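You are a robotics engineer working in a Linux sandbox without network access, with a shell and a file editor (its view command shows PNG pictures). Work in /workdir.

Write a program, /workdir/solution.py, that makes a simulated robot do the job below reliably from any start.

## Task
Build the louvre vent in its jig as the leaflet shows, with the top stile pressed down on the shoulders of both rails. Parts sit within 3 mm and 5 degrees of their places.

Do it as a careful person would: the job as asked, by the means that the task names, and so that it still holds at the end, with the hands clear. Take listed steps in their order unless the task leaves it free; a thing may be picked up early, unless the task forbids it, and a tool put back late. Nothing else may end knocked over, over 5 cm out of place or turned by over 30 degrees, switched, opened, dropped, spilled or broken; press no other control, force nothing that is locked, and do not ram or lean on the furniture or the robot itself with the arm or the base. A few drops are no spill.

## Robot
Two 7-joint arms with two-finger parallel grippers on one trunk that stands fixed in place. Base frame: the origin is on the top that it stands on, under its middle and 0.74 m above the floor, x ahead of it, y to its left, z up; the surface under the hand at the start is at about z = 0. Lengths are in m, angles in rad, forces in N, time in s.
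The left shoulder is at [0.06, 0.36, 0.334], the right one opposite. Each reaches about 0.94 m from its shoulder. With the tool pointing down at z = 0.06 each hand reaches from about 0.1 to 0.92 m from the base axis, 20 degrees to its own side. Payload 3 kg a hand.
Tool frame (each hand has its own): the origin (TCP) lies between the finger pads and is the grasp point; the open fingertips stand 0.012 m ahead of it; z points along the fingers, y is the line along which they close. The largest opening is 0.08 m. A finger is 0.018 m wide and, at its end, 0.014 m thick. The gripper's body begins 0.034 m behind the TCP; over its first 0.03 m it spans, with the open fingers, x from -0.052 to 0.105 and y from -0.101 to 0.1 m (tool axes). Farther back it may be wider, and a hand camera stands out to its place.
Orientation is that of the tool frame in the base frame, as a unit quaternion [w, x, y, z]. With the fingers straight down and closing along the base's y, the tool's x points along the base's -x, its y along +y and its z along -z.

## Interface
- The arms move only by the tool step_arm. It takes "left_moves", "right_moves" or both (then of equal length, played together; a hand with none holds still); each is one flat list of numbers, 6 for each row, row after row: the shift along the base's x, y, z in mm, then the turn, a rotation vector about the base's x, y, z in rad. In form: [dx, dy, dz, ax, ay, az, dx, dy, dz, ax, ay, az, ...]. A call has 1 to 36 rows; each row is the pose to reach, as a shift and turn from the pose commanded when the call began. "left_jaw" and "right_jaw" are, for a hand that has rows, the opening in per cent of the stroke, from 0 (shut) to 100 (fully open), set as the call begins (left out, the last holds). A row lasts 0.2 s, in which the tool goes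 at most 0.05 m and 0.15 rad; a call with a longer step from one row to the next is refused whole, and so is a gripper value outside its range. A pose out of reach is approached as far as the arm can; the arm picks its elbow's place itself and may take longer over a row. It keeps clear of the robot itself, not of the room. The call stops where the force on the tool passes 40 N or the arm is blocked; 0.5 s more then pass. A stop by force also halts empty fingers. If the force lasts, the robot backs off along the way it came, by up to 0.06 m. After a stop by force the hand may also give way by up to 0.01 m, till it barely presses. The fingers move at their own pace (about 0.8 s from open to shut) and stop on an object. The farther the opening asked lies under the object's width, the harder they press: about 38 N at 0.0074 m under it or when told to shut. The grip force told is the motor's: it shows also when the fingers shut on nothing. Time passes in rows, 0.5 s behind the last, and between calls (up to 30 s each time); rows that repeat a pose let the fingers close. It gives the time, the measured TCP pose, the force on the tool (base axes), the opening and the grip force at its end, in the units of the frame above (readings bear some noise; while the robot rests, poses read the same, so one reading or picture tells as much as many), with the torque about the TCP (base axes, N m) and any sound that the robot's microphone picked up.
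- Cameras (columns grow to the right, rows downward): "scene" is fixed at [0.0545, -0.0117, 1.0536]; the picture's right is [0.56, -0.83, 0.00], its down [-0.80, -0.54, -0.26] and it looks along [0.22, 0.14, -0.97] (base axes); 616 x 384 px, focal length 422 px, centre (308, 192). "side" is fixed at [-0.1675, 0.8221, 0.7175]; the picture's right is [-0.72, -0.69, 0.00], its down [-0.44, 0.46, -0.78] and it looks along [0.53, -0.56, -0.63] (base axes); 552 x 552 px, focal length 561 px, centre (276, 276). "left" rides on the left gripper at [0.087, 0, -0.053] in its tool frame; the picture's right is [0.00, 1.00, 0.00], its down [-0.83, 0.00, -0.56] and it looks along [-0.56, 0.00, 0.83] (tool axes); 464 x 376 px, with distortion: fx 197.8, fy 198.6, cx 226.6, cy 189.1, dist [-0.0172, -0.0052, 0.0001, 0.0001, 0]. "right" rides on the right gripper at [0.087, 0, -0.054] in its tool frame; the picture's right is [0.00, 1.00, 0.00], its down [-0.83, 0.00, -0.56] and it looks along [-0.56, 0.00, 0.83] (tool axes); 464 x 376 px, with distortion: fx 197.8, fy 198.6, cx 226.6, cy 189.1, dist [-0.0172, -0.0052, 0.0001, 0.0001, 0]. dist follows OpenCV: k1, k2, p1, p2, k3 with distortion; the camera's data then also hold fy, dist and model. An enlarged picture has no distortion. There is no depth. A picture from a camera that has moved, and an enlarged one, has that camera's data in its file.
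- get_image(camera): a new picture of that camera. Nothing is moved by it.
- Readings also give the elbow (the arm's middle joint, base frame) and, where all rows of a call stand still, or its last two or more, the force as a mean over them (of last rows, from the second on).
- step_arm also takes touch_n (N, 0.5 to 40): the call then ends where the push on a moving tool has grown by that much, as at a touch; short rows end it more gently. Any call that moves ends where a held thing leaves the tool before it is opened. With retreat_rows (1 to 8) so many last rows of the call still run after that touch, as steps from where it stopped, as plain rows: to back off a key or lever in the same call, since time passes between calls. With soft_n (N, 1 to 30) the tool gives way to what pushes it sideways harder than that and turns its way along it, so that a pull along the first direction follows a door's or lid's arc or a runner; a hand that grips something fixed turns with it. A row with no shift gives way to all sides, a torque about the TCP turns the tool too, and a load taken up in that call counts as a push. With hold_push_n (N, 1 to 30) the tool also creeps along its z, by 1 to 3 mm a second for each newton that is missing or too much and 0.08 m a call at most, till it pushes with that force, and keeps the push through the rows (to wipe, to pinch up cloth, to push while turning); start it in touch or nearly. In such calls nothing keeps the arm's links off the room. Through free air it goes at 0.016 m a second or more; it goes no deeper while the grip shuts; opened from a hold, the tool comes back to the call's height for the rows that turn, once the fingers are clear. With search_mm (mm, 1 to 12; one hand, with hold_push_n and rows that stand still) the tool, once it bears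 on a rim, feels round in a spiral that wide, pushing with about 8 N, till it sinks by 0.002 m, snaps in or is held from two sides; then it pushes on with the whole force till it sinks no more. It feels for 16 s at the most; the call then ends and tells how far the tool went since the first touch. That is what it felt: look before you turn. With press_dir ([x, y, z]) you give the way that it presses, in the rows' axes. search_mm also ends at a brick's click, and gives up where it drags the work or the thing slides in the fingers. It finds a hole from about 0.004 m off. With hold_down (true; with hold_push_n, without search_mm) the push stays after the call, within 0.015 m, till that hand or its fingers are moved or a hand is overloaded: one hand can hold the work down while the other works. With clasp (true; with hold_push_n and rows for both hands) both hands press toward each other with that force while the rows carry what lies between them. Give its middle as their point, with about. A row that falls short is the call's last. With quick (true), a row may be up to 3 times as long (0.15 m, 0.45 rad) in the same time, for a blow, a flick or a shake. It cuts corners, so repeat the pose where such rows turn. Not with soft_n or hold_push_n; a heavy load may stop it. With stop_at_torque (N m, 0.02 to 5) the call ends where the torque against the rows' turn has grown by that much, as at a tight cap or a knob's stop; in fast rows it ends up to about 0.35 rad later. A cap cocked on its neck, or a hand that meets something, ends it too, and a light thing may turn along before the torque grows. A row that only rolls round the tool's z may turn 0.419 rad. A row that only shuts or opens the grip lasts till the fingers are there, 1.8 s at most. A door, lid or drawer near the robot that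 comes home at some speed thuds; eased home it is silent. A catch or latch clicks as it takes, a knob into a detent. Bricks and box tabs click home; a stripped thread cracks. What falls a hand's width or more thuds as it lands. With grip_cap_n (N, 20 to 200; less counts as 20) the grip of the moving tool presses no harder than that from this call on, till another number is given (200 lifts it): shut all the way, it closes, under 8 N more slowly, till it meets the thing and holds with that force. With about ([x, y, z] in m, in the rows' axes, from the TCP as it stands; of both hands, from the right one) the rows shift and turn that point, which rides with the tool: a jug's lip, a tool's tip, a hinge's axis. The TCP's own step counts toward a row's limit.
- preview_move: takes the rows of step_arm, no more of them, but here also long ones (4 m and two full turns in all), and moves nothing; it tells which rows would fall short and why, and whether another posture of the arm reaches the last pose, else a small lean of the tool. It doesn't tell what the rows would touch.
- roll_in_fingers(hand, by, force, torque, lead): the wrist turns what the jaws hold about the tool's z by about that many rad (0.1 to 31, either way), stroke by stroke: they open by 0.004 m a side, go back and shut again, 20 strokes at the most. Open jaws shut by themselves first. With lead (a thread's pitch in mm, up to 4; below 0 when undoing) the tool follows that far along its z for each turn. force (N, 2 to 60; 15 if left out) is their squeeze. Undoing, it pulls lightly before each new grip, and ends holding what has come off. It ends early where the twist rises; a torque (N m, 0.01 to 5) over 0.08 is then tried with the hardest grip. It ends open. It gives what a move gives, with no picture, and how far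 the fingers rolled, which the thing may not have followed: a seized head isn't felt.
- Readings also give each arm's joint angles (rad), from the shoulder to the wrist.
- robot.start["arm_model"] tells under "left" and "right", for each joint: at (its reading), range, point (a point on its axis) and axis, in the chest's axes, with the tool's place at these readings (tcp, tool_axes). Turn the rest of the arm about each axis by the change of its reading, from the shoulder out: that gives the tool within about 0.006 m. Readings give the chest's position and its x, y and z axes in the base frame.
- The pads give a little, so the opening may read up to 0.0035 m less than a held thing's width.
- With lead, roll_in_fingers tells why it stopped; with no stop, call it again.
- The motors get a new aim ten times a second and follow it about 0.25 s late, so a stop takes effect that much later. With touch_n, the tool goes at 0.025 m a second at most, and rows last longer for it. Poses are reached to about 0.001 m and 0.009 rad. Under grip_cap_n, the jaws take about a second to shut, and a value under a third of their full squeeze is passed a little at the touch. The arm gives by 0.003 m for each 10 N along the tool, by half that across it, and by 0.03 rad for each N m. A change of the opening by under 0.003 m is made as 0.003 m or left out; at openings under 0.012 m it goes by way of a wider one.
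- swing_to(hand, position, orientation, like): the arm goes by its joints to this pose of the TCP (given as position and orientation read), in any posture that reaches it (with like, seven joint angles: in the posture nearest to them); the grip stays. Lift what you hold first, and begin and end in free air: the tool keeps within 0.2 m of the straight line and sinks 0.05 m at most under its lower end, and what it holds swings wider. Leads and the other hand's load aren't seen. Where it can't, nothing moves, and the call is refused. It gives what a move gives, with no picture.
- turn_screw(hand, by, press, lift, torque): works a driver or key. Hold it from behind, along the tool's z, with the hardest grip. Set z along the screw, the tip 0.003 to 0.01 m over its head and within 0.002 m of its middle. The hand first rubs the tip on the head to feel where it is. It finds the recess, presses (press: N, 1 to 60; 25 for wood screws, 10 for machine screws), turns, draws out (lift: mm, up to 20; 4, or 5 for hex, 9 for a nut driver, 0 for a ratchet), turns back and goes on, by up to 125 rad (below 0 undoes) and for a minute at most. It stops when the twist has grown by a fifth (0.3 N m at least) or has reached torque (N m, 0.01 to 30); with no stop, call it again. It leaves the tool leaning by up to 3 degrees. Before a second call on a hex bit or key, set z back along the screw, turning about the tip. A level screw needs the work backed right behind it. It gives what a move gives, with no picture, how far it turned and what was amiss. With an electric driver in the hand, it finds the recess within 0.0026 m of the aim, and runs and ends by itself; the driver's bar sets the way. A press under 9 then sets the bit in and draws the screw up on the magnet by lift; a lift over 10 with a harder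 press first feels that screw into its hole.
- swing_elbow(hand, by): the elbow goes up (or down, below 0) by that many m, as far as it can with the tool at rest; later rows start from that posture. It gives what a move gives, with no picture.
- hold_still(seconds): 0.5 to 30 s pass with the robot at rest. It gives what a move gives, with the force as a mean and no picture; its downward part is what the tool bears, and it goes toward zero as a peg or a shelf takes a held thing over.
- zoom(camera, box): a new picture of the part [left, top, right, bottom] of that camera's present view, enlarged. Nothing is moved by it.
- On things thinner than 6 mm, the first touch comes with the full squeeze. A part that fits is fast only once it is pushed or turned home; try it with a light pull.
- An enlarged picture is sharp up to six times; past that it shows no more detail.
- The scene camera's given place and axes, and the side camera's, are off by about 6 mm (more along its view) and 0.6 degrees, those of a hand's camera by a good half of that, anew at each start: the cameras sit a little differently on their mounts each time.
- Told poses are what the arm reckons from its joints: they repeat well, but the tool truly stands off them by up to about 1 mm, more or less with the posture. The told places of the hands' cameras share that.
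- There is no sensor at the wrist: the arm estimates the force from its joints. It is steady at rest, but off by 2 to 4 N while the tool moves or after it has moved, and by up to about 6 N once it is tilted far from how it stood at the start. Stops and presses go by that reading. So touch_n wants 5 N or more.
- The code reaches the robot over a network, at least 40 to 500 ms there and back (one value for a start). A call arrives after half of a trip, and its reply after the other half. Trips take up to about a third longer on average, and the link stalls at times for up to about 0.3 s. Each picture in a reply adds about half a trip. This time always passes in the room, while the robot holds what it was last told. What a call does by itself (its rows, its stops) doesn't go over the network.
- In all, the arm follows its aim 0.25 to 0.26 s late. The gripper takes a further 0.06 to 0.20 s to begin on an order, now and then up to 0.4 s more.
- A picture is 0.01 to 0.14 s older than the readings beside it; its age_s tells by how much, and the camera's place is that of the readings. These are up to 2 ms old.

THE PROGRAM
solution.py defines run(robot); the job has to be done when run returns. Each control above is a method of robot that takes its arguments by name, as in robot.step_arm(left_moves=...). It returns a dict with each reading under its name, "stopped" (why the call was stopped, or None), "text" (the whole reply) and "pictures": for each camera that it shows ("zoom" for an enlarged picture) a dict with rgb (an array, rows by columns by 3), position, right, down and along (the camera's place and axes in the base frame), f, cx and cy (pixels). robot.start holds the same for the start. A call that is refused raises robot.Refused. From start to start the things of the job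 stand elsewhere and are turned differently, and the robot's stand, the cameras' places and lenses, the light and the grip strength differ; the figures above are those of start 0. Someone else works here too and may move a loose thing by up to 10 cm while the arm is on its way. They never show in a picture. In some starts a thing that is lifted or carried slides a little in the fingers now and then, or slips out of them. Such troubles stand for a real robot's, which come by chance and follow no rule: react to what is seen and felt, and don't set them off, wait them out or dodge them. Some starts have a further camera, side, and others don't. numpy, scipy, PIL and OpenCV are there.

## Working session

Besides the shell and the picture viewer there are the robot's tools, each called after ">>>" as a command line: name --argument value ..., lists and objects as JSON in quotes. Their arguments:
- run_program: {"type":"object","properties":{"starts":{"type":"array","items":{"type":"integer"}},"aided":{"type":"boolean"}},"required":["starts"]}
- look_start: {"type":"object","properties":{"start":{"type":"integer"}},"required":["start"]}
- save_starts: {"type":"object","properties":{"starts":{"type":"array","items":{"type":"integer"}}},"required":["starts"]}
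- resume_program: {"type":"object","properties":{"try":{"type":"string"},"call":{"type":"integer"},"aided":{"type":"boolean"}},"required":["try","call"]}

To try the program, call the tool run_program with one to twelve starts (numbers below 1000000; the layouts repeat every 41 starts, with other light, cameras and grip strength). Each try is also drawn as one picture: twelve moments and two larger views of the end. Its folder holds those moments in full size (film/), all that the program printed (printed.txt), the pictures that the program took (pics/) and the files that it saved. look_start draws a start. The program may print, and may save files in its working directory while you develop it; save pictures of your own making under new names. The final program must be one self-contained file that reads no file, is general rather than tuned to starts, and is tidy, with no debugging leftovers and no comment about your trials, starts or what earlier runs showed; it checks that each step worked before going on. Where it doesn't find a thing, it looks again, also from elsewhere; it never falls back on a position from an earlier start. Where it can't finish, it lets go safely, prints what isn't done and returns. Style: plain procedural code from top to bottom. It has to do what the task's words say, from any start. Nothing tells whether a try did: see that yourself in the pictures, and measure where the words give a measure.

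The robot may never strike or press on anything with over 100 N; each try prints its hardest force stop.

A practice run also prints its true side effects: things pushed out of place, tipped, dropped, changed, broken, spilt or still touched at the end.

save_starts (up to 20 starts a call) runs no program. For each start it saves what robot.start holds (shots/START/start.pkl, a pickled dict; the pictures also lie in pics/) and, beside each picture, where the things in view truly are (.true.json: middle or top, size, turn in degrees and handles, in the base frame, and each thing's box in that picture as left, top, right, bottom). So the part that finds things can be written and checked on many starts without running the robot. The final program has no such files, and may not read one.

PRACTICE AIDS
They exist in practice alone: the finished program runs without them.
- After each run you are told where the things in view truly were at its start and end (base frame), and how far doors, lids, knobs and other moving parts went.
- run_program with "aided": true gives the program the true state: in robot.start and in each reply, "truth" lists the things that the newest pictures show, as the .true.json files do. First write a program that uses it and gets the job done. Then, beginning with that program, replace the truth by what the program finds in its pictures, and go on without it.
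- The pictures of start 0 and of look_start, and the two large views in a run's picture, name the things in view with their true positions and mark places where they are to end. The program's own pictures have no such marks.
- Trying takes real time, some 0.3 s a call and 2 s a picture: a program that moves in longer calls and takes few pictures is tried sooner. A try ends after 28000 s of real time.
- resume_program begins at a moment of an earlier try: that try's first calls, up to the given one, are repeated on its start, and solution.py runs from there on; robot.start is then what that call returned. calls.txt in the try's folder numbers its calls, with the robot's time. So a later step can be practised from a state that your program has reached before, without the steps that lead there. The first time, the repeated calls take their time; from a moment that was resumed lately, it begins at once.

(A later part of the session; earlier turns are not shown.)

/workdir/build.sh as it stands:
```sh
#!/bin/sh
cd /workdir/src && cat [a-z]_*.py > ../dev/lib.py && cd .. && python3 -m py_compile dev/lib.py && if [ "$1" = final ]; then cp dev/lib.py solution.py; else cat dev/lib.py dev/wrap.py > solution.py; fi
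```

>>> run_program --starts '[40,90,91,94,95,98,104,105,106,107,108,110]'

```text
start 40: the program ran to its end; ended at 733 s after 365 calls; force stops 0; side effects: none; picture: runs/042_start40/film.png
truly, at the start (base frame, m): slotted stile middle [0.39, 0.08, 0.012], turned -89.0 degrees; slotted stile middle [0.469, 0.092, 0.012], turned -95.0 degrees; vent rail middle [0.344, 0.285, 0.017], turned -108.0 degrees; vent rail middle [0.473, 0.314, 0.017], turned 12.0 degrees; louvre slat middle [0.318, -0.146, 0.085], turned 0.0 degrees; louvre slat middle [0.318, -0.198, 0.085], turned 0.0 degrees; louvre slat middle [0.318, -0.254, 0.085], turned 0.0 degrees; louvre slat middle [0.402, -0.15, 0.085], turned 0.0 degrees; louvre slat middle [0.402, -0.198, 0.085], turned 0.0 degrees; louvre slat middle [0.402, -0.25, 0.085], turned 0.0 degrees; leaflet middle [0.626, 0.025, 0.133], turned -91.0 degrees
truly, at the end (base frame, m): slotted stile middle [0.285, 0.1, 0.024], turned -90.0 degrees; slotted stile middle [0.285, 0.101, 0.158], turned -90.0 degrees; vent rail middle [0.285, -0.011, 0.091], turned 90.0 degrees; vent rail middle [0.285, 0.213, 0.091], turned 90.0 degrees; louvre slat middle [0.285, 0.176, 0.091], turned 135.0 degrees; louvre slat middle [0.285, 0.116, 0.091], turned 135.0 degrees; louvre slat middle [0.285, 0.056, 0.091], turned -45.0 degrees; louvre slat middle [0.285, 0.146, 0.091], turned -45.0 degrees; louvre slat middle [0.285, 0.086, 0.091], turned -45.0 degrees; louvre slat middle [0.285, 0.026, 0.091], turned -45.0 degrees
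The vent is built.

start 90: the program ran to its end; ended at 1381 s after 627 calls; force stops 1, the hardest at 40 N; side effects: none; picture: runs/042_start90/film.png
truly, at the start (base frame, m): slotted stile middle [0.366, 0.172, 0.012], turned -81.0 degrees; slotted stile middle [0.452, 0.167, 0.012], turned -93.0 degrees; vent rail middle [0.209, 0.169, 0.017], turned 4.0 degrees; vent rail middle [0.208, 0.363, 0.017], turned -155.0 degrees; louvre slat middle [0.318, -0.096, 0.085], turned 0.0 degrees; louvre slat middle [0.318, -0.148, 0.085], turned 0.0 degrees; louvre slat middle [0.318, -0.204, 0.085], turned 0.0 degrees; louvre slat middle [0.402, -0.1, 0.085], turned 0.0 degrees; louvre slat middle [0.402, -0.148, 0.085], turned 0.0 degrees; louvre slat middle [0.402, -0.2, 0.085], turned 0.0 degrees; leaflet middle [0.608, 0.111, 0.133], turned -86.0 degrees
truly, at the end (base frame, m): slotted stile middle [0.285, 0.15, 0.024], turned -90.0 degrees; slotted stile middle [0.285, 0.15, 0.158], turned -90.0 degrees; vent rail middle [0.285, 0.038, 0.091], turned -90.0 degrees; vent rail middle [0.285, 0.262, 0.091], turned 90.0 degrees; louvre slat middle [0.285, 0.225, 0.091], turned -45.0 degrees; louvre slat middle [0.285, 0.165, 0.091], turned 135.0 degrees; louvre slat middle [0.285, 0.105, 0.091], turned 135.0 degrees; louvre slat middle [0.285, 0.195, 0.091], turned 135.0 degrees; louvre slat middle [0.285, 0.135, 0.091], turned -45.0 degrees; louvre slat middle [0.285, 0.075, 0.091], turned -45.0 degrees
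The vent is built.

start 91: the program ran to its end; ended at 631 s after 349 calls; force stops 0; side effects: none; picture: runs/042_start91/film.png
truly, at the start (base frame, m): slotted stile middle [0.443, 0.007, 0.012], turned -90.0 degrees; slotted stile middle [0.505, -0.005, 0.012], turned -89.0 degrees; vent rail middle [0.208, 0.216, 0.017], turned -172.0 degrees; vent rail middle [0.628, 0.321, 0.017], turned 17.0 degrees; louvre slat middle [0.368, -0.246, 0.085], turned 0.0 degrees; louvre slat middle [0.368, -0.298, 0.085], turned 0.0 degrees; louvre slat middle [0.368, -0.354, 0.085], turned 0.0 degrees; louvre slat middle [0.452, -0.25, 0.085], turned 0.0 degrees; louvre slat middle [0.452, -0.298, 0.085], turned 0.0 degrees; louvre slat middle [0.452, -0.35, 0.085], turned 0.0 degrees; leaflet middle [0.645, -0.118, 0.133], turned -89.0 degrees
truly, at the end (base frame, m): slotted stile middle [0.335, 0.0, 0.024], turned -90.0 degrees; slotted stile middle [0.335, 0.0, 0.158], turned -90.0 degrees; vent rail middle [0.335, 0.112, 0.091], turned 90.0 degrees; vent rail middle [0.335, -0.112, 0.091], turned 90.0 degrees; louvre slat middle [0.335, 0.075, 0.091], turned -45.0 degrees; louvre slat middle [0.335, 0.015, 0.091], turned -45.0 degrees; louvre slat middle [0.335, -0.045, 0.091], turned -45.0 degrees; louvre slat middle [0.335, 0.045, 0.091], turned -45.0 degrees; louvre slat middle [0.335, -0.015, 0.091], turned -45.0 degrees; louvre slat middle [0.335, -0.075, 0.091], turned -45.0 degrees
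The vent is built.

start 94: the program ran to its end; ended at 815 s after 431 calls; force stops 0; side effects: none; picture: runs/042_start94/film.png
truly, at the start (base frame, m): slotted stile middle [0.283, 0.009, 0.012], turned -99.0 degrees; slotted stile middle [0.368, 0.05, 0.012], turned -87.0 degrees; vent rail middle [0.219, 0.424, 0.017], turned 139.0 degrees; vent rail middle [0.413, 0.329, 0.017], turned 16.0 degrees; louvre slat middle [0.218, -0.196, 0.085], turned 0.0 degrees; louvre slat middle [0.218, -0.248, 0.085], turned 0.0 degrees; louvre slat middle [0.218, -0.304, 0.085], turned 0.0 degrees; louvre slat middle [0.302, -0.2, 0.085], turned 0.0 degrees; louvre slat middle [0.302, -0.248, 0.085], turned 0.0 degrees; louvre slat middle [0.302, -0.3, 0.085], turned 0.0 degrees; leaflet middle [0.511, -0.018, 0.133], turned -91.0 degrees
truly, at the end (base frame, m): slotted stile middle [0.185, 0.05, 0.024], turned -90.0 degrees; slotted stile middle [0.185, 0.05, 0.158], turned -90.0 degrees; vent rail middle [0.185, 0.162, 0.091], turned -90.0 degrees; vent rail middle [0.185, -0.062, 0.091], turned -90.0 degrees; louvre slat middle [0.185, 0.125, 0.091], turned -45.0 degrees; louvre slat middle [0.185, 0.065, 0.091], turned 135.0 degrees; louvre slat middle [0.185, 0.005, 0.091], turned -45.0 degrees; louvre slat middle [0.185, 0.095, 0.091], turned -45.0 degrees; louvre slat middle [0.185, 0.034, 0.091], turned -45.0 degrees; louvre slat middle [0.185, -0.026, 0.091], turned 135.0 degrees
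the stile slipped out of the right hand
the rail slipped out of the right hand
The vent is built.

start 95: the program ran to its end; ended at 703 s after 379 calls; force stops 0; side effects: none; picture: runs/042_start95/film.png
truly, at the start (base frame, m): slotted stile middle [0.418, 0.058, 0.012], turned -80.0 degrees; slotted stile middle [0.544, 0.092, 0.012], turned -87.0 degrees; vent rail middle [0.52, 0.293, 0.017], turned -41.0 degrees; vent rail middle [0.234, 0.357, 0.017], turned 115.0 degrees; louvre slat middle [0.368, -0.146, 0.085], turned 0.0 degrees; louvre slat middle [0.368, -0.198, 0.085], turned 0.0 degrees; louvre slat middle [0.368, -0.254, 0.085], turned 0.0 degrees; louvre slat middle [0.452, -0.15, 0.085], turned 0.0 degrees; louvre slat middle [0.452, -0.198, 0.085], turned 0.0 degrees; louvre slat middle [0.452, -0.25, 0.085], turned 0.0 degrees; leaflet middle [0.684, 0.1, 0.133], turned -90.0 degrees
truly, at the end (base frame, m): slotted stile middle [0.335, 0.1, 0.024], turned -90.0 degrees; slotted stile middle [0.335, 0.1, 0.158], turned -90.0 degrees; vent rail middle [0.335, 0.212, 0.091], turned -90.0 degrees; vent rail middle [0.335, -0.012, 0.091], turned 90.0 degrees; louvre slat middle [0.335, 0.175, 0.091], turned -45.0 degrees; louvre slat middle [0.335, 0.115, 0.091], turned -45.0 degrees; louvre slat middle [0.335, 0.055, 0.091], turned -45.0 degrees; louvre slat middle [0.335, 0.145, 0.091], turned -45.0 degrees; louvre slat middle [0.335, 0.085, 0.091], turned -45.0 degrees; louvre slat middle [0.335, 0.025, 0.091], turned -45.0 degrees
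the rail is not where it was
The vent is built.

start 98: the program ran to its end; ended at 801 s after 405 calls; force stops 0; side effects: none; picture: runs/042_start98/film.png
truly, at the start (base frame, m): slotted stile middle [0.21, 0.088, 0.012], turned -90.0 degrees; slotted stile middle [0.304, 0.079, 0.012], turned -106.0 degrees; vent rail middle [0.29, 0.272, 0.017], turned -108.0 degrees; vent rail middle [0.326, 0.39, 0.017], turned 52.0 degrees; louvre slat middle [0.168, -0.146, 0.085], turned 0.0 degrees; louvre slat middle [0.168, -0.198, 0.085], turned 0.0 degrees; louvre slat middle [0.168, -0.254, 0.085], turned 0.0 degrees; louvre slat middle [0.252, -0.15, 0.085], turned 0.0 degrees; louvre slat middle [0.252, -0.198, 0.085], turned 0.0 degrees; louvre slat middle [0.252, -0.25, 0.085], turned 0.0 degrees; leaflet middle [0.484, 0.1, 0.133], turned -90.0 degrees
truly, at the end (base frame, m): slotted stile middle [0.135, 0.1, 0.024], turned -90.0 degrees; slotted stile middle [0.135, 0.1, 0.158], turned -90.0 degrees; vent rail middle [0.136, -0.012, 0.091], turned 90.0 degrees; vent rail middle [0.135, 0.212, 0.091], turned -90.0 degrees; louvre slat middle [0.135, 0.175, 0.091], turned 135.0 degrees; louvre slat middle [0.135, 0.115, 0.091], turned -45.0 degrees; louvre slat middle [0.135, 0.055, 0.091], turned -45.0 degrees; louvre slat middle [0.135, 0.145, 0.091], turned 135.0 degrees; louvre slat middle [0.135, 0.085, 0.091], turned -45.0 degrees; louvre slat middle [0.135, 0.025, 0.091], turned -45.0 degrees
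it found no way there; nothing moved
it found no way there; nothing moved
it found no way there; nothing moved
it found no way there; nothing moved
The vent is built.

start 104: the program ran to its end; ended at 794 s after 412 calls; force stops 0; side effects: none; picture: runs/042_start104/film.png
truly, at the start (base frame, m): slotted stile middle [0.233, 0.091, 0.012], turned -97.0 degrees; slotted stile middle [0.314, 0.099, 0.012], turned 88.0 degrees; vent rail middle [0.211, 0.543, 0.017], turned 106.0 degrees; vent rail middle [0.285, 0.329, 0.017], turned -173.0 degrees; louvre slat middle [0.168, -0.146, 0.085], turned 0.0 degrees; louvre slat middle [0.168, -0.198, 0.085], turned 0.0 degrees; louvre slat middle [0.168, -0.254, 0.085], turned 0.0 degrees; louvre slat middle [0.252, -0.15, 0.085], turned 0.0 degrees; louvre slat middle [0.252, -0.198, 0.085], turned 0.0 degrees; louvre slat middle [0.252, -0.25, 0.085], turned 0.0 degrees; leaflet middle [0.476, 0.123, 0.133], turned -87.0 degrees
truly, at the end (base frame, m): slotted stile middle [0.135, 0.1, 0.024], turned -90.0 degrees; slotted stile middle [0.135, 0.1, 0.158], turned 90.0 degrees; vent rail middle [0.135, 0.212, 0.091], turned 90.0 degrees; vent rail middle [0.135, -0.012, 0.091], turned 90.0 degrees; louvre slat middle [0.135, 0.175, 0.091], turned 135.0 degrees; louvre slat middle [0.135, 0.115, 0.091], turned -45.0 degrees; louvre slat middle [0.135, 0.055, 0.091], turned -45.0 degrees; louvre slat middle [0.135, 0.145, 0.091], turned 135.0 degrees; louvre slat middle [0.135, 0.085, 0.091], turned -45.0 degrees; louvre slat middle [0.135, 0.025, 0.091], turned -45.0 degrees
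The vent is built.

start 105: the program ran to its end; ended at 720 s after 362 calls; force stops 0; side effects: none; picture: runs/042_start105/film.png
truly, at the start (base frame, m): slotted stile middle [0.416, 0.141, 0.012], turned -86.0 degrees; slotted stile middle [0.531, 0.022, 0.012], turned -94.0 degrees; vent rail middle [0.539, 0.29, 0.017], turned 28.0 degrees; vent rail middle [0.242, 0.338, 0.017], turned 84.0 degrees; louvre slat middle [0.368, -0.146, 0.085], turned 0.0 degrees; louvre slat middle [0.368, -0.198, 0.085], turned 0.0 degrees; louvre slat middle [0.368, -0.254, 0.085], turned 0.0 degrees; louvre slat middle [0.452, -0.15, 0.085], turned 0.0 degrees; louvre slat middle [0.452, -0.198, 0.085], turned 0.0 degrees; louvre slat middle [0.452, -0.25, 0.085], turned 0.0 degrees; leaflet middle [0.684, 0.1, 0.133], turned -90.0 degrees
truly, at the end (base frame, m): slotted stile middle [0.335, 0.1, 0.024], turned -90.0 degrees; slotted stile middle [0.335, 0.1, 0.158], turned -90.0 degrees; vent rail middle [0.335, 0.212, 0.091], turned 90.0 degrees; vent rail middle [0.335, -0.012, 0.091], turned 90.0 degrees; louvre slat middle [0.335, 0.175, 0.091], turned -45.0 degrees; louvre slat middle [0.335, 0.115, 0.091], turned -45.0 degrees; louvre slat middle [0.335, 0.055, 0.091], turned -45.0 degrees; louvre slat middle [0.335, 0.145, 0.091], turned -45.0 degrees; louvre slat middle [0.335, 0.085, 0.091], turned -45.0 degrees; louvre slat middle [0.335, 0.025, 0.091], turned -45.0 degrees
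The vent is built.

start 106: the program ran to its end; ended at 682 s after 373 calls; force stops 0; side effects: none; picture: runs/042_start106/film.png
truly, at the start (base frame, m): slotted stile middle [0.378, 0.155, 0.012], turned -80.0 degrees; slotted stile middle [0.462, 0.082, 0.012], turned -94.0 degrees; vent rail middle [0.437, 0.408, 0.017], turned -5.0 degrees; vent rail middle [0.493, 0.307, 0.017], turned 4.0 degrees; louvre slat middle [0.318, -0.146, 0.085], turned 0.0 degrees; louvre slat middle [0.318, -0.198, 0.085], turned 0.0 degrees; louvre slat middle [0.318, -0.254, 0.085], turned 0.0 degrees; louvre slat middle [0.402, -0.15, 0.085], turned 0.0 degrees; louvre slat middle [0.402, -0.198, 0.085], turned 0.0 degrees; louvre slat middle [0.402, -0.25, 0.085], turned 0.0 degrees; leaflet middle [0.634, 0.1, 0.133], turned -90.0 degrees
truly, at the end (base frame, m): slotted stile middle [0.285, 0.1, 0.024], turned -90.0 degrees; slotted stile middle [0.285, 0.1, 0.158], turned -90.0 degrees; vent rail middle [0.285, -0.012, 0.091], turned 90.0 degrees; vent rail middle [0.285, 0.212, 0.091], turned -90.0 degrees; louvre slat middle [0.285, 0.175, 0.091], turned 135.0 degrees; louvre slat middle [0.285, 0.115, 0.091], turned 135.0 degrees; louvre slat middle [0.285, 0.055, 0.091], turned -45.0 degrees; louvre slat middle [0.285, 0.145, 0.091], turned -45.0 degrees; louvre slat middle [0.285, 0.085, 0.091], turned -45.0 degrees; louvre slat middle [0.285, 0.025, 0.091], turned -45.0 degrees
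The vent is built.

start 107: the program ran to its end; ended at 789 s after 378 calls; force stops 0; side effects: none; picture: runs/042_start107/film.png
truly, at the start (base frame, m): slotted stile middle [0.367, -0.008, 0.012], turned -88.0 degrees; slotted stile middle [0.463, -0.011, 0.012], turned -92.0 degrees; vent rail middle [0.504, 0.228, 0.017], turned 94.0 degrees; vent rail middle [0.481, 0.421, 0.017], turned 180.0 degrees; louvre slat middle [0.318, -0.196, 0.085], turned 0.0 degrees; louvre slat middle [0.318, -0.248, 0.085], turned 0.0 degrees; louvre slat middle [0.318, -0.304, 0.085], turned 0.0 degrees; louvre slat middle [0.402, -0.2, 0.085], turned 0.0 degrees; louvre slat middle [0.402, -0.248, 0.085], turned 0.0 degrees; louvre slat middle [0.402, -0.3, 0.085], turned 0.0 degrees; leaflet middle [0.606, -0.052, 0.133], turned -90.0 degrees
truly, at the end (base frame, m): slotted stile middle [0.285, 0.05, 0.024], turned -90.0 degrees; slotted stile middle [0.285, 0.05, 0.158], turned -90.0 degrees; vent rail middle [0.285, 0.162, 0.091], turned 90.0 degrees; vent rail middle [0.285, -0.062, 0.091], turned -90.0 degrees; louvre slat middle [0.285, 0.125, 0.091], turned 135.0 degrees; louvre slat middle [0.285, 0.065, 0.091], turned -45.0 degrees; louvre slat middle [0.285, 0.005, 0.091], turned -45.0 degrees; louvre slat middle [0.285, 0.095, 0.091], turned -45.0 degrees; louvre slat middle [0.285, 0.035, 0.091], turned -45.0 degrees; louvre slat middle [0.285, -0.025, 0.091], turned -45.0 degrees
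The vent is built.

start 108: the program ran to its end; ended at 807 s after 385 calls; force stops 0; side effects: none; picture: runs/042_start108/film.png
truly, at the start (base frame, m): slotted stile middle [0.366, -0.024, 0.012], turned -83.0 degrees; slotted stile middle [0.436, -0.071, 0.012], turned -89.0 degrees; vent rail middle [0.449, 0.247, 0.017], turned 144.0 degrees; vent rail middle [0.286, 0.379, 0.017], turned -7.0 degrees; louvre slat middle [0.318, -0.246, 0.085], turned 0.0 degrees; louvre slat middle [0.318, -0.298, 0.085], turned 0.0 degrees; louvre slat middle [0.318, -0.354, 0.085], turned 0.0 degrees; louvre slat middle [0.402, -0.25, 0.085], turned 0.0 degrees; louvre slat middle [0.402, -0.298, 0.085], turned 0.0 degrees; louvre slat middle [0.402, -0.35, 0.085], turned 0.0 degrees; leaflet middle [0.628, 0.11, 0.133], turned -90.0 degrees
truly, at the end (base frame, m): slotted stile middle [0.285, 0.0, 0.024], turned -90.0 degrees; slotted stile middle [0.285, 0.0, 0.158], turned -90.0 degrees; vent rail middle [0.285, -0.112, 0.091], turned 90.0 degrees; vent rail middle [0.285, 0.112, 0.091], turned 90.0 degrees; louvre slat middle [0.285, 0.075, 0.091], turned -45.0 degrees; louvre slat middle [0.285, 0.015, 0.091], turned -45.0 degrees; louvre slat middle [0.285, -0.045, 0.091], turned 135.0 degrees; louvre slat middle [0.285, 0.045, 0.091], turned -45.0 degrees; louvre slat middle [0.285, -0.015, 0.091], turned -45.0 degrees; louvre slat middle [0.285, -0.075, 0.091], turned -45.0 degrees
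the slat slipped out of the left hand
The vent is built.

start 110: the program ran to its end; ended at 624 s after 349 calls; force stops 0; side effects: none; picture: runs/042_start110/film.png
truly, at the start (base frame, m): slotted stile middle [0.425, 0.049, 0.012], turned -90.0 degrees; slotted stile middle [0.503, -0.02, 0.012], turned -89.0 degrees; vent rail middle [0.367, 0.294, 0.018], turned 66.0 degrees; vent rail middle [0.304, 0.45, 0.017], turned 151.0 degrees; louvre slat middle [0.368, -0.146, 0.085], turned 0.0 degrees; louvre slat middle [0.368, -0.198, 0.085], turned 0.0 degrees; louvre slat middle [0.368, -0.254, 0.085], turned 0.0 degrees; louvre slat middle [0.452, -0.15, 0.085], turned 0.0 degrees; louvre slat middle [0.452, -0.198, 0.085], turned 0.0 degrees; louvre slat middle [0.452, -0.25, 0.085], turned 0.0 degrees; leaflet middle [0.644, 0.202, 0.133], turned -89.0 degrees
truly, at the end (base frame, m): slotted stile middle [0.335, 0.1, 0.024], turned -90.0 degrees; slotted stile middle [0.335, 0.1, 0.158], turned -90.0 degrees; vent rail middle [0.335, -0.012, 0.091], turned 90.0 degrees; vent rail middle [0.335, 0.212, 0.091], turned -90.0 degrees; louvre slat middle [0.335, 0.175, 0.091], turned -45.0 degrees; louvre slat middle [0.335, 0.115, 0.091], turned -45.0 degrees; louvre slat middle [0.335, 0.055, 0.091], turned -45.0 degrees; louvre slat middle [0.335, 0.145, 0.091], turned -45.0 degrees; louvre slat middle [0.335, 0.085, 0.091], turned -45.0 degrees; louvre slat middle [0.335, 0.025, 0.091], turned -45.0 degrees
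The vent is built.
```

View /workdir/runs/042_start90/film.png

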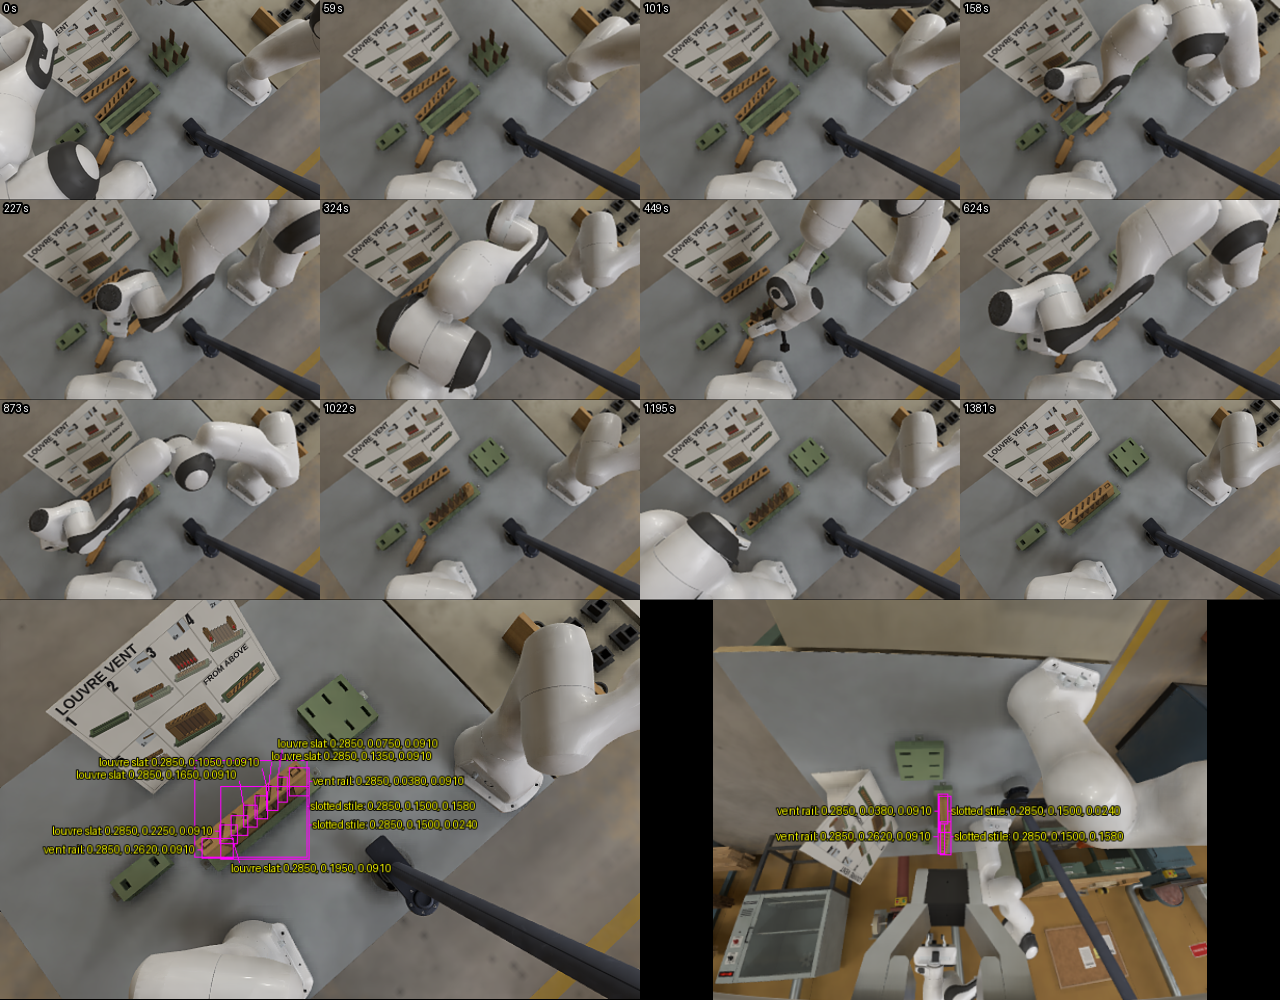

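```bash
cd /workdir; cp solution.py dev/solution_final42.py; cp -r src src_v42; ls runs/042_start90; head -c 900 runs/042_start90/calls.txt; echo; grep -nE "hold_push|limit|40 N" runs/042_start90/calls.txt | cut -c1-220 | head -40
```

```text
calls.txt
film
film.png
pics
printed.txt
solution.py
1 1.4 s step_arm
2 2.7 s step_arm
3 5.5 s swing_to
4 6.8 s swing_to
5 7.8 s swing_to
6 9.2 s swing_to
7 9.2 s zoom
8 10.7 s swing_to
9 10.7 s zoom
10 11.9 s swing_to
11 14.4 s swing_to
12 14.4 s zoom
13 17.3 s swing_to
14 19.1 s swing_to
15 20.6 s swing_to
16 23.9 s swing_to
17 23.9 s zoom
18 25.6 s swing_to
19 25.7 s zoom
20 27.8 s swing_to
21 29.0 s swing_to
22 29.0 s zoom
23 59.0 s swing_to
24 62.0 s swing_to
25 63.7 s swing_to
26 66.4 s swing_to
27 66.5 s zoom
28 69.3 s swing_to
29 69.4 s zoom
30 72.5 s swing_to
31 72.6 s zoom
32 76.5 s swing_to
33 76.6 s zoom
34 81.8 s swing_to
35 82.9 s swing_to
36 85.6 s swing_to
37 87.4 s swing_to
38 87.5 s zoom
39 90.9 s swing_to
40 91.0 s zoom
41 94.4 s swing_to
42 94.5 s zoom
43 96.3 s swing_to
44 96.4 s zoom
45 98.5 s swing_to
46 101.0 s swing_to
47 103.4 s swing_to
48 103.5 s zoom
49 103.6 s zoom
50 130.8 s swing_to
51 130.8 s zoom
52 133.4 
```

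```bash
cd /workdir; awk 'NF>4' runs/042_start90/calls.txt | cut -c1-200 | head -60; awk '$2>455 {printf "%s:%s:%s ", $1,int($2),substr($4,1,2)}' runs/042_start90/calls.txt | fold -w 200 | head -30
```

```text
230:456:sw 231:458:sw 232:458:zo 233:460:st 234:463:st 235:466:st 236:469:st 237:474:st 238:477:sw 239:480:sw 240:482:sw 241:482:zo 242:485:sw 243:485:zo 244:488:sw 245:490:sw 246:490:zo 247:494:sw 24
8:494:zo 249:497:sw 250:499:sw 251:500:sw 252:500:zo 253:525:sw 254:527:sw 255:528:st 256:531:sw 257:533:sw 258:534:sw 259:534:zo 260:537:st 261:540:st 262:543:st 263:546:st 264:551:st 265:553:sw 266:
553:zo 267:555:sw 268:555:zo 269:558:sw 270:558:zo 271:560:sw 272:562:sw 273:562:zo 274:565:sw 275:565:zo 276:589:st 277:593:sw 278:595:sw 279:595:zo 280:597:st 281:600:st 282:602:st 283:606:st 284:61
1:st 285:613:sw 286:613:zo 287:616:sw 288:616:zo 289:619:sw 290:620:sw 291:620:zo 292:623:sw 293:625:sw 294:626:sw 295:626:zo 296:630:sw 297:631:sw 298:631:zo 299:635:st 300:637:sw 301:638:sw 302:639:
zo 303:640:st 304:643:st 305:645:st 306:648:st 307:648:zo 308:648:zo 309:654:sw 310:655:sw 311:656:sw 312:659:sw 313:660:st 314:662:sw 315:666:sw 316:666:zo 317:666:zo 318:668:st 319:671:st 320:673:st
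 321:674:st 322:678:st 323:681:sw 324:683:sw 325:688:sw 326:689:sw 327:689:zo 328:690:zo 329:693:st 330:693:zo 331:693:zo 332:694:st 333:699:st 334:700:st 335:703:st 336:703:zo 337:703:zo 338:715:sw 3
39:717:sw 340:719:st 341:722:sw 342:726:sw 343:727:sw 344:727:zo 345:730:st 346:733:st 347:734:st 348:738:st 349:743:st 350:747:sw 351:750:sw 352:751:sw 353:753:sw 354:755:sw 355:756:zo 356:758:sw 357
:758:zo 358:761:sw 359:761:zo 360:765:sw 361:765:zo 362:767:sw 363:767:zo 364:783:sw 365:784:sw 366:785:st 367:787:sw 368:790:sw 369:792:sw 370:793:sw 371:793:zo 372:796:st 373:799:st 374:802:st 375:8
06:st 376:811:st 377:815:sw 378:818:sw 379:819:sw 380:821:sw 381:821:zo 382:824:sw 383:824:zo 384:827:sw 385:827:zo 386:829:sw 387:831:sw 388:831:zo 389:833:sw 390:834:zo 391:850:sw 392:851:sw 393:853
:st 394:855:sw 395:858:sw 396:860:sw 397:860:zo 398:864:st 399:866:st 400:868:st 401:872:st 402:877:st 403:881:sw 404:883:sw 405:884:sw 406:887:sw 407:888:sw 408:888:zo 409:891:sw 410:891:zo 411:894:s
w 412:894:zo 413:897:sw 414:897:zo 415:900:sw 416:900:zo 417:916:sw 418:917:sw 419:918:st 420:920:sw 421:924:sw 422:927:sw 423:928:sw 424:928:zo 425:930:st 426:933:st 427:935:st 428:939:st 429:944:st 
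430:948:sw 431:951:sw 432:952:sw 433:954:sw 434:956:sw 435:956:zo 436:958:sw 437:961:sw 438:961:zo 439:964:sw 440:965:sw 441:965:zo 442:968:sw 443:968:zo 444:971:sw 445:971:zo 446:988:sw 447:989:sw 44
8:990:st 449:993:sw 450:995:sw 451:998:sw 452:999:sw 453:999:zo 454:1001:st 455:1004:st 456:1006:st 457:1010:st 458:1015:st 459:1019:sw 460:1021:sw 461:1023:sw 462:1024:sw 463:1026:sw 464:1026:zo 465:
1030:sw 466:1030:zo 467:1033:sw 468:1033:zo 469:1037:sw 470:1037:zo 471:1039:sw 472:1039:zo 473:1056:sw 474:1057:sw 475:1059:st 476:1062:sw 477:1065:sw 478:1065:zo 479:1068:st 480:1071:st 481:1072:st 
482:1076:st 483:1081:st 484:1085:sw 485:1087:sw 486:1089:sw 487:1091:sw 488:1093:sw 489:1093:zo 490:1096:sw 491:1097:sw 492:1097:zo 493:1099:sw 494:1101:sw 495:1101:zo 496:1104:sw 497:1104:zo 498:1107
:sw 499:1107:zo 500:1124:sw 501:1125:sw 502:1126:st 503:1128:sw 504:1129:sw 505:1132:sw 506:1134:sw 507:1135:sw 508:1135:zo 509:1137:st 510:1141:st 511:1143:st 512:1147:st 513:1152:st 514:1155:sw 515:
1158:sw 516:1159:sw 517:1161:sw 518:1161:zo 519:1164:sw 520:1164:zo 521:1167:sw 522:1167:zo 523:1170:sw 524:1170:zo 525:1173:sw 526:1173:zo 527:1177:st 528:1180:sw 529:1182:sw 530:1185:sw 531:1185:zo 
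532:1187:st 533:1190:st 534:1192:st 535:1195:st 536:1195:zo 537:1195:zo 538:1207:sw 539:1209:sw 540:1211:sw 541:1214:sw 542:1216:st 543:1218:sw 544:1220:sw 545:1220:zo 546:1220:zo 547:1222:st 548:1225
:st 549:1227:st 550:1228:st 551:1232:st 552:1235:sw 553:1237:sw 554:1239:sw 555:1240:sw 556:1240:zo 557:1241:zo 558:1244:st 559:1244:zo 560:1244:zo 561:1245:st 562:1250:st 563:1251:st 564:1254:st 565:
1254:zo 566:1254:zo 567:1257:sw 568:1257:zo 569:1261:sw 570:1261:zo 571:1276:st 572:1279:sw 573:1281:sw 574:1281:zo 575:1284:st 576:1287:st 577:1290:st 578:1294:st 579:1299:st 580:1301:sw 581:1301:zo 
582:1304:sw 583:1304:zo 584:1307:sw 585:1307:zo 586:1312:sw 587:1312:zo 588:1316:sw 589:1316:zo 590:1321:st 591:1323:sw 592:1325:sw 593:1326:sw 594:1326:zo 595:1328:st 596:1331:st 597:1333:st 598:1336
:st 599:1336:zo 600:1336:zo 601:1339:sw 602:1340:sw 603:1341:zo 604:1341:zo 605:1344:st 606:1344:zo 607:1344:zo 608:1345:st 609:1350:st 610:1351:st 611:1354:st 612:1354:zo 613:1354:zo 614:1356:st 615:
1358:sw 616:1360:st 617:1363:st 618:1365:st 619:1366:st 620:1368:sw 621:1370:st 622:1373:st 623:1376:st 624:1376:zo 625:1376:zo 626:1379:sw 627:1381:sw 
```

```bash
cd /workdir; ./build.sh; tail -3 solution.py | cut -c1-100
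```

```text
            return call
    t0 = _t.time(); _run(R())
    print('cpu %.0f s' % _t.process_time(), 'real %.0f s' % (_t.time() - t0), 'calls', _S.calls)
```

>>> run_program --starts '[90]' --aided true

```text
start 90: the program ran to its end; ended at 911 s after 451 calls; force stops 1, the hardest at 40 N; side effects: none; picture: runs/043_start90/film.png
truly, at the start (base frame, m): slotted stile middle [0.366, 0.172, 0.012], turned -81.0 degrees; slotted stile middle [0.452, 0.167, 0.012], turned -93.0 degrees; vent rail middle [0.209, 0.169, 0.017], turned 4.0 degrees; vent rail middle [0.208, 0.363, 0.017], turned -155.0 degrees; louvre slat middle [0.318, -0.096, 0.085], turned 0.0 degrees; louvre slat middle [0.318, -0.148, 0.085], turned 0.0 degrees; louvre slat middle [0.318, -0.204, 0.085], turned 0.0 degrees; louvre slat middle [0.402, -0.1, 0.085], turned 0.0 degrees; louvre slat middle [0.402, -0.148, 0.085], turned 0.0 degrees; louvre slat middle [0.402, -0.2, 0.085], turned 0.0 degrees; leaflet middle [0.608, 0.111, 0.133], turned -86.0 degrees
truly, at the end (base frame, m): slotted stile middle [0.285, 0.15, 0.024], turned -90.0 degrees; slotted stile middle [0.285, 0.15, 0.158], turned -90.0 degrees; vent rail middle [0.285, 0.038, 0.091], turned 90.0 degrees; vent rail middle [0.285, 0.262, 0.091], turned -90.0 degrees; louvre slat middle [0.285, 0.225, 0.091], turned -45.0 degrees; louvre slat middle [0.285, 0.165, 0.091], turned 135.0 degrees; louvre slat middle [0.285, 0.105, 0.091], turned 135.0 degrees; louvre slat middle [0.285, 0.195, 0.091], turned 135.0 degrees; louvre slat middle [0.285, 0.135, 0.091], turned -45.0 degrees; louvre slat middle [0.285, 0.075, 0.091], turned -45.0 degrees
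710 it found no way there; nothing moved
710 it found no way there; nothing moved
710 it found no way there; nothing moved
710 it found no way there; nothing moved
911 The vent is built.
911 cpu 209 s real 769 s calls 451
```

```bash
cd /workdir; cp dev/solution_final42.py solution.py; awk '$1>420' runs/043_start90/log.txt | grep -vE "SWING|work_views|measure_load|check_seated" | cut -c1-210
```

```text
 431.4   fit look_again rail f060 out 0.98 sides 0.98 n 141 merit 131 d [-0.3 -0.4  0.1] [ 0.1 -0.4  0. ] true-err [-0.1 -0.1 -0.4]
 436.9   feel right F 6 short 6.7 at [205.9 167.4  48.2] force [-0.7  0.4  3.2] load 
 462.3 found (1 s) rail [153. 145.  17.] missing []
 462.3 study rail
 470.1   measure rail f061 out 0.98 sides 0.98 merit 341 [152.7 146.2  16.4] up [ 0.  1. -0.] true-err [-0.3  0.2 -0.6]
 470.1 pick right rail at [152.7 146.2  16.4] grip [0. 1. 0.] z[ 0. -1.  0.] y[-1.  0.  0.] cost 6.6
 489.2   fit look_again rail f062 out 0.97 sides 0.97 n 120 merit 100 d [ 0.1 -0.4  0.1] [-0.1  0.   0.1] true-err [-0.2 -0.2 -0.5]
 495.9   closed right gap 36.0 of 36.0
 499.1 hand_over right rail grip [  0.  -5. -71.] z[0. 0. 1.] y[-1.  0.  0.] cost 6.1
 523.4   closed left gap 19.7 of 20.0
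 535.1 put left the rails cost 1.0
 548.6   feel left F 18 short 12.8 at [281.7  37.2 161.9] force [-0.4  0.7  1.2] load [285.7  37.   90.6]
 553.0 drag right rail [ 0. 20.  0.] cost 24.2
 576.6   fit look_again rail f068 out 0.98 sides 0.98 n 135 merit 117 d [-0.4 -0.1 -0.6] [ 0.1  0.3 -0.1] true-err [-0.8 -0.1 -0.6]
 582.2   STOP stopped in row 12 (right hand): the force on the tool passed its limit at 40 N (the readings are from after the stop); the commanded pose is now the measured one gaps 0.0265 0.0
 582.2   feel right F 6 short 6.9 at [211.6 363.2  47.9] force [ 1.6 -0.9  3. ] load 
 587.2   feel right F 20 short 3.3 at [230.1 383.3 112.3] force [ 1.3 -0.8 -0.5] load 
 608.8 found (1 s) rail [206. 374.  17.] missing []
 608.8 study rail
 614.9   measure rail f069 out 0.98 sides 0.98 merit 284 [206.6 374.1  17. ] up [0. 1. 0.] true-err [-0.4  0.1  0. ]
 614.9 drag right rail [69.3 28.7  0. ] cost 16.5
 640.5   fit look_again rail f070 out 0.98 sides 0.98 n 156 merit 152 d [-0.3  0.4 -0.5] [0.1 0.2 0. ] true-err [-0.7  0.4 -0.5]
 647.1   feel right F 6 short 6.8 at [226.2 331.5  46.3] force [1.  0.1 2.9] load 
 653.8   feel right F 20 short 4.3 at [295.9 360.1 111.7] force [ 1.3 -1.5  1.2] load 
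 674.4 found (1 s) rail [271. 400.  17.] missing []
 674.4 study rail
 680.7   measure rail f071 out 0.95 sides 0.95 merit 288 [271.5 399.8  17.2] up [-0.  1.  0.] true-err [-0.5 -0.2  0.2]
 680.7 pick left rail at [271.5 399.8  17.2] grip [ 0.  1. 40.] z[ 0. -1.  0.] y[-1.  0.  0.] cost 9.1
 690.5   fit look_again rail f072 out 0.98 sides 0.98 n 154 merit 131 d [-0.   0.3 -0.5] [0.2 0.1 0.1] true-err [-0.6  0.1 -0.3]
 695.6   feel left F 8.0 short 3.5 at [288.9 364.8  21. ] force [ 0.7  0.6 -0.4] load 
 697.6   closed left gap 36.0 of 36.0
 700.7 hand_over left rail grip [  0.   0. -69.] z[0. 0. 1.] y[0. 1. 0.] cost 5.5
 710.3 PRINT it found no way there; nothing moved
 710.3 hand_over left rail grip [  0.   0. -69.] z[0. 0. 1.] y[ 0. -1.  0.] cost 6.4
 710.3 PRINT it found no way there; nothing moved
 710.3 hand_over left rail grip [  0.   0. -69.] z[0. 0. 1.] y[ 0. -1.  0.] cost 7.2
 710.3 PRINT it found no way there; nothing moved
 710.3 hand_over left rail grip [  0.   0. -69.] z[0. 0. 1.] y[0. 1. 0.] cost 7.3
 710.3 PRINT it found no way there; nothing moved
 710.3 hand_over left rail grip [  0.   0. -69.] z[0. 0. 1.] y[ 0. -1.  0.] cost 8.0
 756.2   closed right gap 11.9 of 12.0
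 765.8 put right the rails cost 1.1
 784.2   feel right F 18 short 13.3 at [284.4 262.6 160.3] force [ 0.8 -0.6  2.6] load [284.8 262.6  90.8]
 788.5 study stile
 794.9   measure stile f078 out 0.98 sides 0.98 merit 336 [451.8 167.2  11.8] up [-0.  0.  1.] true-err [-0.2  0.2 -0.2]
 794.9   fit study stile f079 out 0.98 sides 0.98 n 167 merit 292 d [-0.  0. -0.] [-0.  0.  0.] true-err [-0.2  0.2 -0.2]
 794.9   fit study stile f080 out 0.60 sides 0.79 n 164 merit 205 d [-0. -0.  0.] [-0.  0. -0.] true-err [ -1.8 -29.8  -0.2]
 794.9   fit study stile f081 out 0.61 sides 0.78 n 167 merit 210 d [ 0. -0. -0.] [-0.  0.  0.] true-err [ 1.5 30.1 -0.3]
 794.9 drag right stile [-28.7 -69.3   0. ] cost 6.3
 814.9   fit look_again stile f082 out 0.97 sides 0.97 n 105 merit 181 d [ 0.1 -0.4 -0.2] [ 0.1 -0.1  0.1] true-err [-0.  -0.2 -0.4]
 820.6   feel right F 6 short 6.5 at [452.3 166.6  36.1] force [ 0.  -2.4  2.6] load 
 827.4   feel right F 20 short 3.0 at [423.7  98.8 103. ] force [ 1.1 -1.1  0. ] load 
 840.9 found (2 s) stile [423. 101.  12.] missing []
 840.9 study stile
 846.6   measure stile f083 out 0.99 sides 0.99 merit 424 [423.7 101.   11. ] up [-0.  0.  1.] true-err [-0.3 -0.  -1. ]
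 846.6   fit study stile f084 out 0.99 sides 0.99 n 242 merit 369 d [-0.  0. -0.] [-0.  0.  0.] true-err [-0.3  0.  -1. ]
 846.6   fit study stile f085 out 0.56 sides 0.79 n 238 merit 263 d [-0. -0. -0.] [0. 0. 0.] true-err [ -1.9 -30.   -1. ]
 846.6   fit study stile f086 out 0.58 sides 0.79 n 235 merit 258 d [-0.   0.1 -0.1] [-0.  0. -0.] true-err [ 1.3 30.  -1.1]
 846.6 pick right stile at [423.7 101.   11. ] grip [ 0.  0. 14.] z[ 0.  0. -1.] y[0. 1. 0.] cost 2.0
 854.6   fit look_again stile f087 out 0.96 sides 0.96 n 102 merit 164 d [ 0.  -0.   0.7] [-0.1  0.   0.1] true-err [-0.3 -0.  -0.3]
 860.9   closed right gap 33.7 of 34.0
 864.1 put right the top stile cost 0.6
 879.8   feel right F 18 short 13.1 at [284.5 149.9 176. ] force [ 1.  -0.6  1.3] load [284.4 150.3 157.8]
 884.2   press stile proud 0.2
 892.8     feel right F 30 short 20.1 at [284.7  39.1 182.1] force [ 0.1 -0.9  2.6] load 
 903.5     feel right F 30 short 20.3 at [283.7 263.  182. ] force [ 0.3 -1.6  2.6] load 
 910.6 PRINT The vent is built.
 910.6 PRINT cpu 209 s real 769 s calls 451
```

```bash
cd /workdir; for r in 033 034 035 036 037; do echo == $r; grep -B3 -A2 "passed its limit" runs/${r}_start109/log.txt 2>/dev/null | cut -c1-170; head -c 1200 runs/${r}_start109/printed.txt; done; ls runs/042_start90/pics | tail -5; ls runs/042_start90/pics | wc -l
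```

```text
== 033
 925.2 drag right rail [ 7.7 18.5  0. ] cost 15.6
 956.8   fit look_again rail f063 out 0.95 sides 0.95 n 158 merit 128 d [ 0.5 -0.4 -0.4] [-0.1  0.3 -0.1] 
 963.7   feel right F 6 short 6.6 at [ 55.4 124.3  46.5] force [-1.4 -0.1 -1.3] load 
 964.9   STOP stopped in row 3 (right hand): the force on the tool passed its limit at 40 N (the readings are from after the stop); the commanded pose is now the measured
 988.0 found (2 s) rail [ 56. 124.  17.] missing []
 988.0 study rail
181 the right hand did not get hold of the stile
1542 The vent is built.
1542 cpu 412 s real 2350 s calls 595
== 034
start [0.0555, 0.1245, 0.0465] [-1.4, -0.1, -1.3] [-0.02, -0.29, -0.01] [0.45, 0.803, 1.012, 2.323, -1.178, 0.719, -1.564] stopped in row 13 (right hand): the force on the tool changed by as much as was asked; the commanded pose now lies on the row's line, as far along as the tool got
one [0.0562, 0.1286, 0.0463] [-2.2, -5.2, 6.3] [0.15, -0.28, -0.04] [0.457, 0.808, 1.009, 2.309, -1.173, 0.724, -1.573] None
one [0.0582, 0.1335, 0.0461] [-2.4, -4.2, 7.6] [0.22, -0.21, 0.08] [0.461, 0.815, 1.007, 2.293, -1.171, 0.73, -1.581] None
one [0.06, 0.1376, 0.0463] [-0.9, -5.7, 9.2] [0.25, -0.27, -0.05] [0.466, 0.822, 1.004, 2.279, -1.166, 0.737, -1.59] None
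one [0.0627, 0.1428, 0.0464] [-0.3, -3.1, 5.5] [0.22, -0.09, 0.05] [0.471, 0.829, 1.0, 2.264, -1.161, 0.742, -1.6] None
== 035
start 963.7 [0.0555, 0.1245, 0.0465] [-1.4, -0.1, -1.3] [-0.02, -0.29, -0.01] stopped in row 13 (right hand): the force on the tool changed by as much as was asked; the commanded pose now lies on the row's line, as far along as the tool got
all 964.9 [0.0562, 0.1277, 0.0464] [-1.0, -0.9, -1.4] [0.19, -0.05, -0.07] stopped in row 3 (right hand): the force on the tool passed its limit at 40 N (the readings are from after the stop); the commanded pose is now the measured one
touch 967.9 [0.0562, 0.1275, 0.0464] [-0.8, -0.5, 1.4] [0.11, 0.04, 0.2] stopped in row 5 (right hand): the force on the tool changed by as much as was asked; the commanded pose now lies on the row's line, as far along as the tool got
all 969.5 [0.0484, 0.1112, 0.0462] [-0.6, 3.7, 7.0] [0.13, 0.09, -0.07] None
touch 972.3 [0.0485, 0.1093, 0.0464] [0.0, 0.2, 1.8] [0.01, 0.09, 0.03] stopped in row 4 (right hand): the force on the tool changed by as much as was asked; the commanded pose now lies on the row's line, as far along as the tool got
all 973.9 [0.0554, 0.1278, 0.0462] [-2.0, -5.4, 4.4] [0.35, -0.06, 0.05] None
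touch 976.9 [0.0566, 0.1281, 0.0461] [0.4, 0.8, 2.7] [0.0, 0.13, 0.09] stopped in row 5 (right hand== 036
start 963.7 [0.0555, 0.1245, 0.0465] [-1.4, -0.1, -1.3] [-0.02, -0.29, -0.01] stopped in row 13 (right hand): the force on the tool changed by as much as was asked; the commanded pose now lies on the row's line, as far along as the tool got
all 965.9 [0.062, 0.1423, 0.0463] [-2.3, -5.0, 7.8] [0.38, -0.25, 0.01] None
all 970.8 [0.0557, 0.1252, 0.0462] [0.7, 3.5, 6.5] [0.06, 0.06, 0.03] None
all 975.8 [0.0621, 0.1422, 0.0462] [-1.3, -3.7, 8.8] [0.06, -0.13, 0.12] None
all 980.8 [0.056, 0.1256, 0.0463] [0.0, 4.8, 8.0] [-0.12, -0.18, -0.09] None
all 985.4 [0.0552, 0.1266, 0.0463] [-0.7, 0.2, -0.2] [0.11, 0.06, 0.23] stopped in row 6 (right hand): the force on the tool passed its limit at 40 N (the readings are from after the stop); the commanded pose is now the measured one
all 990.5 [0.0489, 0.1094, 0.0461] [-0.5, 3.6, 3.5] [0.03, 0.11, 0.12] None
all 995.5 [0.0555, 0.1265, 0.0464] [-2.7, -3.1, 9.4] [0.08, -0.28, -0.05] None
all 1000.5 [0.0482, 0.1091, 0.0461] [0.2, 2.3, 7.0] [0.1, 0.06, -0.07] None
== 037
air 22 [0.0633, 0.1428, 0.0474] [-1.2, -0.9, -1.4] 
air 23 [0.0555, 0.124, 0.0482] [-0.6, 0.0, -1.6] 
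touch [0.0556, 0.1242, 0.0464] [-1.4, -0.6, -0.7] stopped in row 4 (right hand): the force on the tool changed by as muc
push [0.0555, 0.1243, 0.0464] [-0.8, -2.7, 5.4] 
plain [0.0596, 0.1367, 0.0464] [-0.2, -1.1, -0.2] stopped in row 4 (right hand): the force on the tool passed its limit 
plain [0.0523, 0.1178, 0.0466] [0.5, -0.5, -0.3] 
plain [0.0593, 0.1365, 0.0464] [-1.6, -1.8, 0.8] 
plain [0.0518, 0.1183, 0.0465] [0.3, 1.9, -1.0] 
plain [0.0597, 0.1365, 0.0464] [-1.7, -0.9, 0.6] 
plain [0.0524, 0.118, 0.0467] [-0.3, 1.0, -0.3] 
plain [0.0603, 0.1366, 0.0465] [-1.2, -1.3, -0.4] 
plain [0.0519, 0.1181, 0.0465] [0.8, 1.2, -0.2] 
plain [0.0601, 0.1367, 0.0465] [-0.7, -1.3, -0.5] 
plain [0.0523, 0.118, 0.0462] [-0.7, -1.1, -0.7] 
plain [0.0594, 0.1367, 0.0465] [1.1, -1.6, 0.3] 
plain [0.0522, 0.1183, 0.0465] [1.2, 0.9, -0.3] 
plain [0.0596, 0.1367, 0.0465] [-1.4, -1.6, 0.7] 
plain [0.0518, 0.1182, 0.0464] [-0.2, 1.3, -0.1] 
plain [0.0593, 0.1369, 0.0465] [0.4, 0.3, -0.8] 
plain [0.0519, 0.1179, 0.0465] [0.4, 1.4, -0.7] 
667_zoom.png
678_zoom.json
678_zoom.png
679_zoom.json
679_zoom.png
380
```

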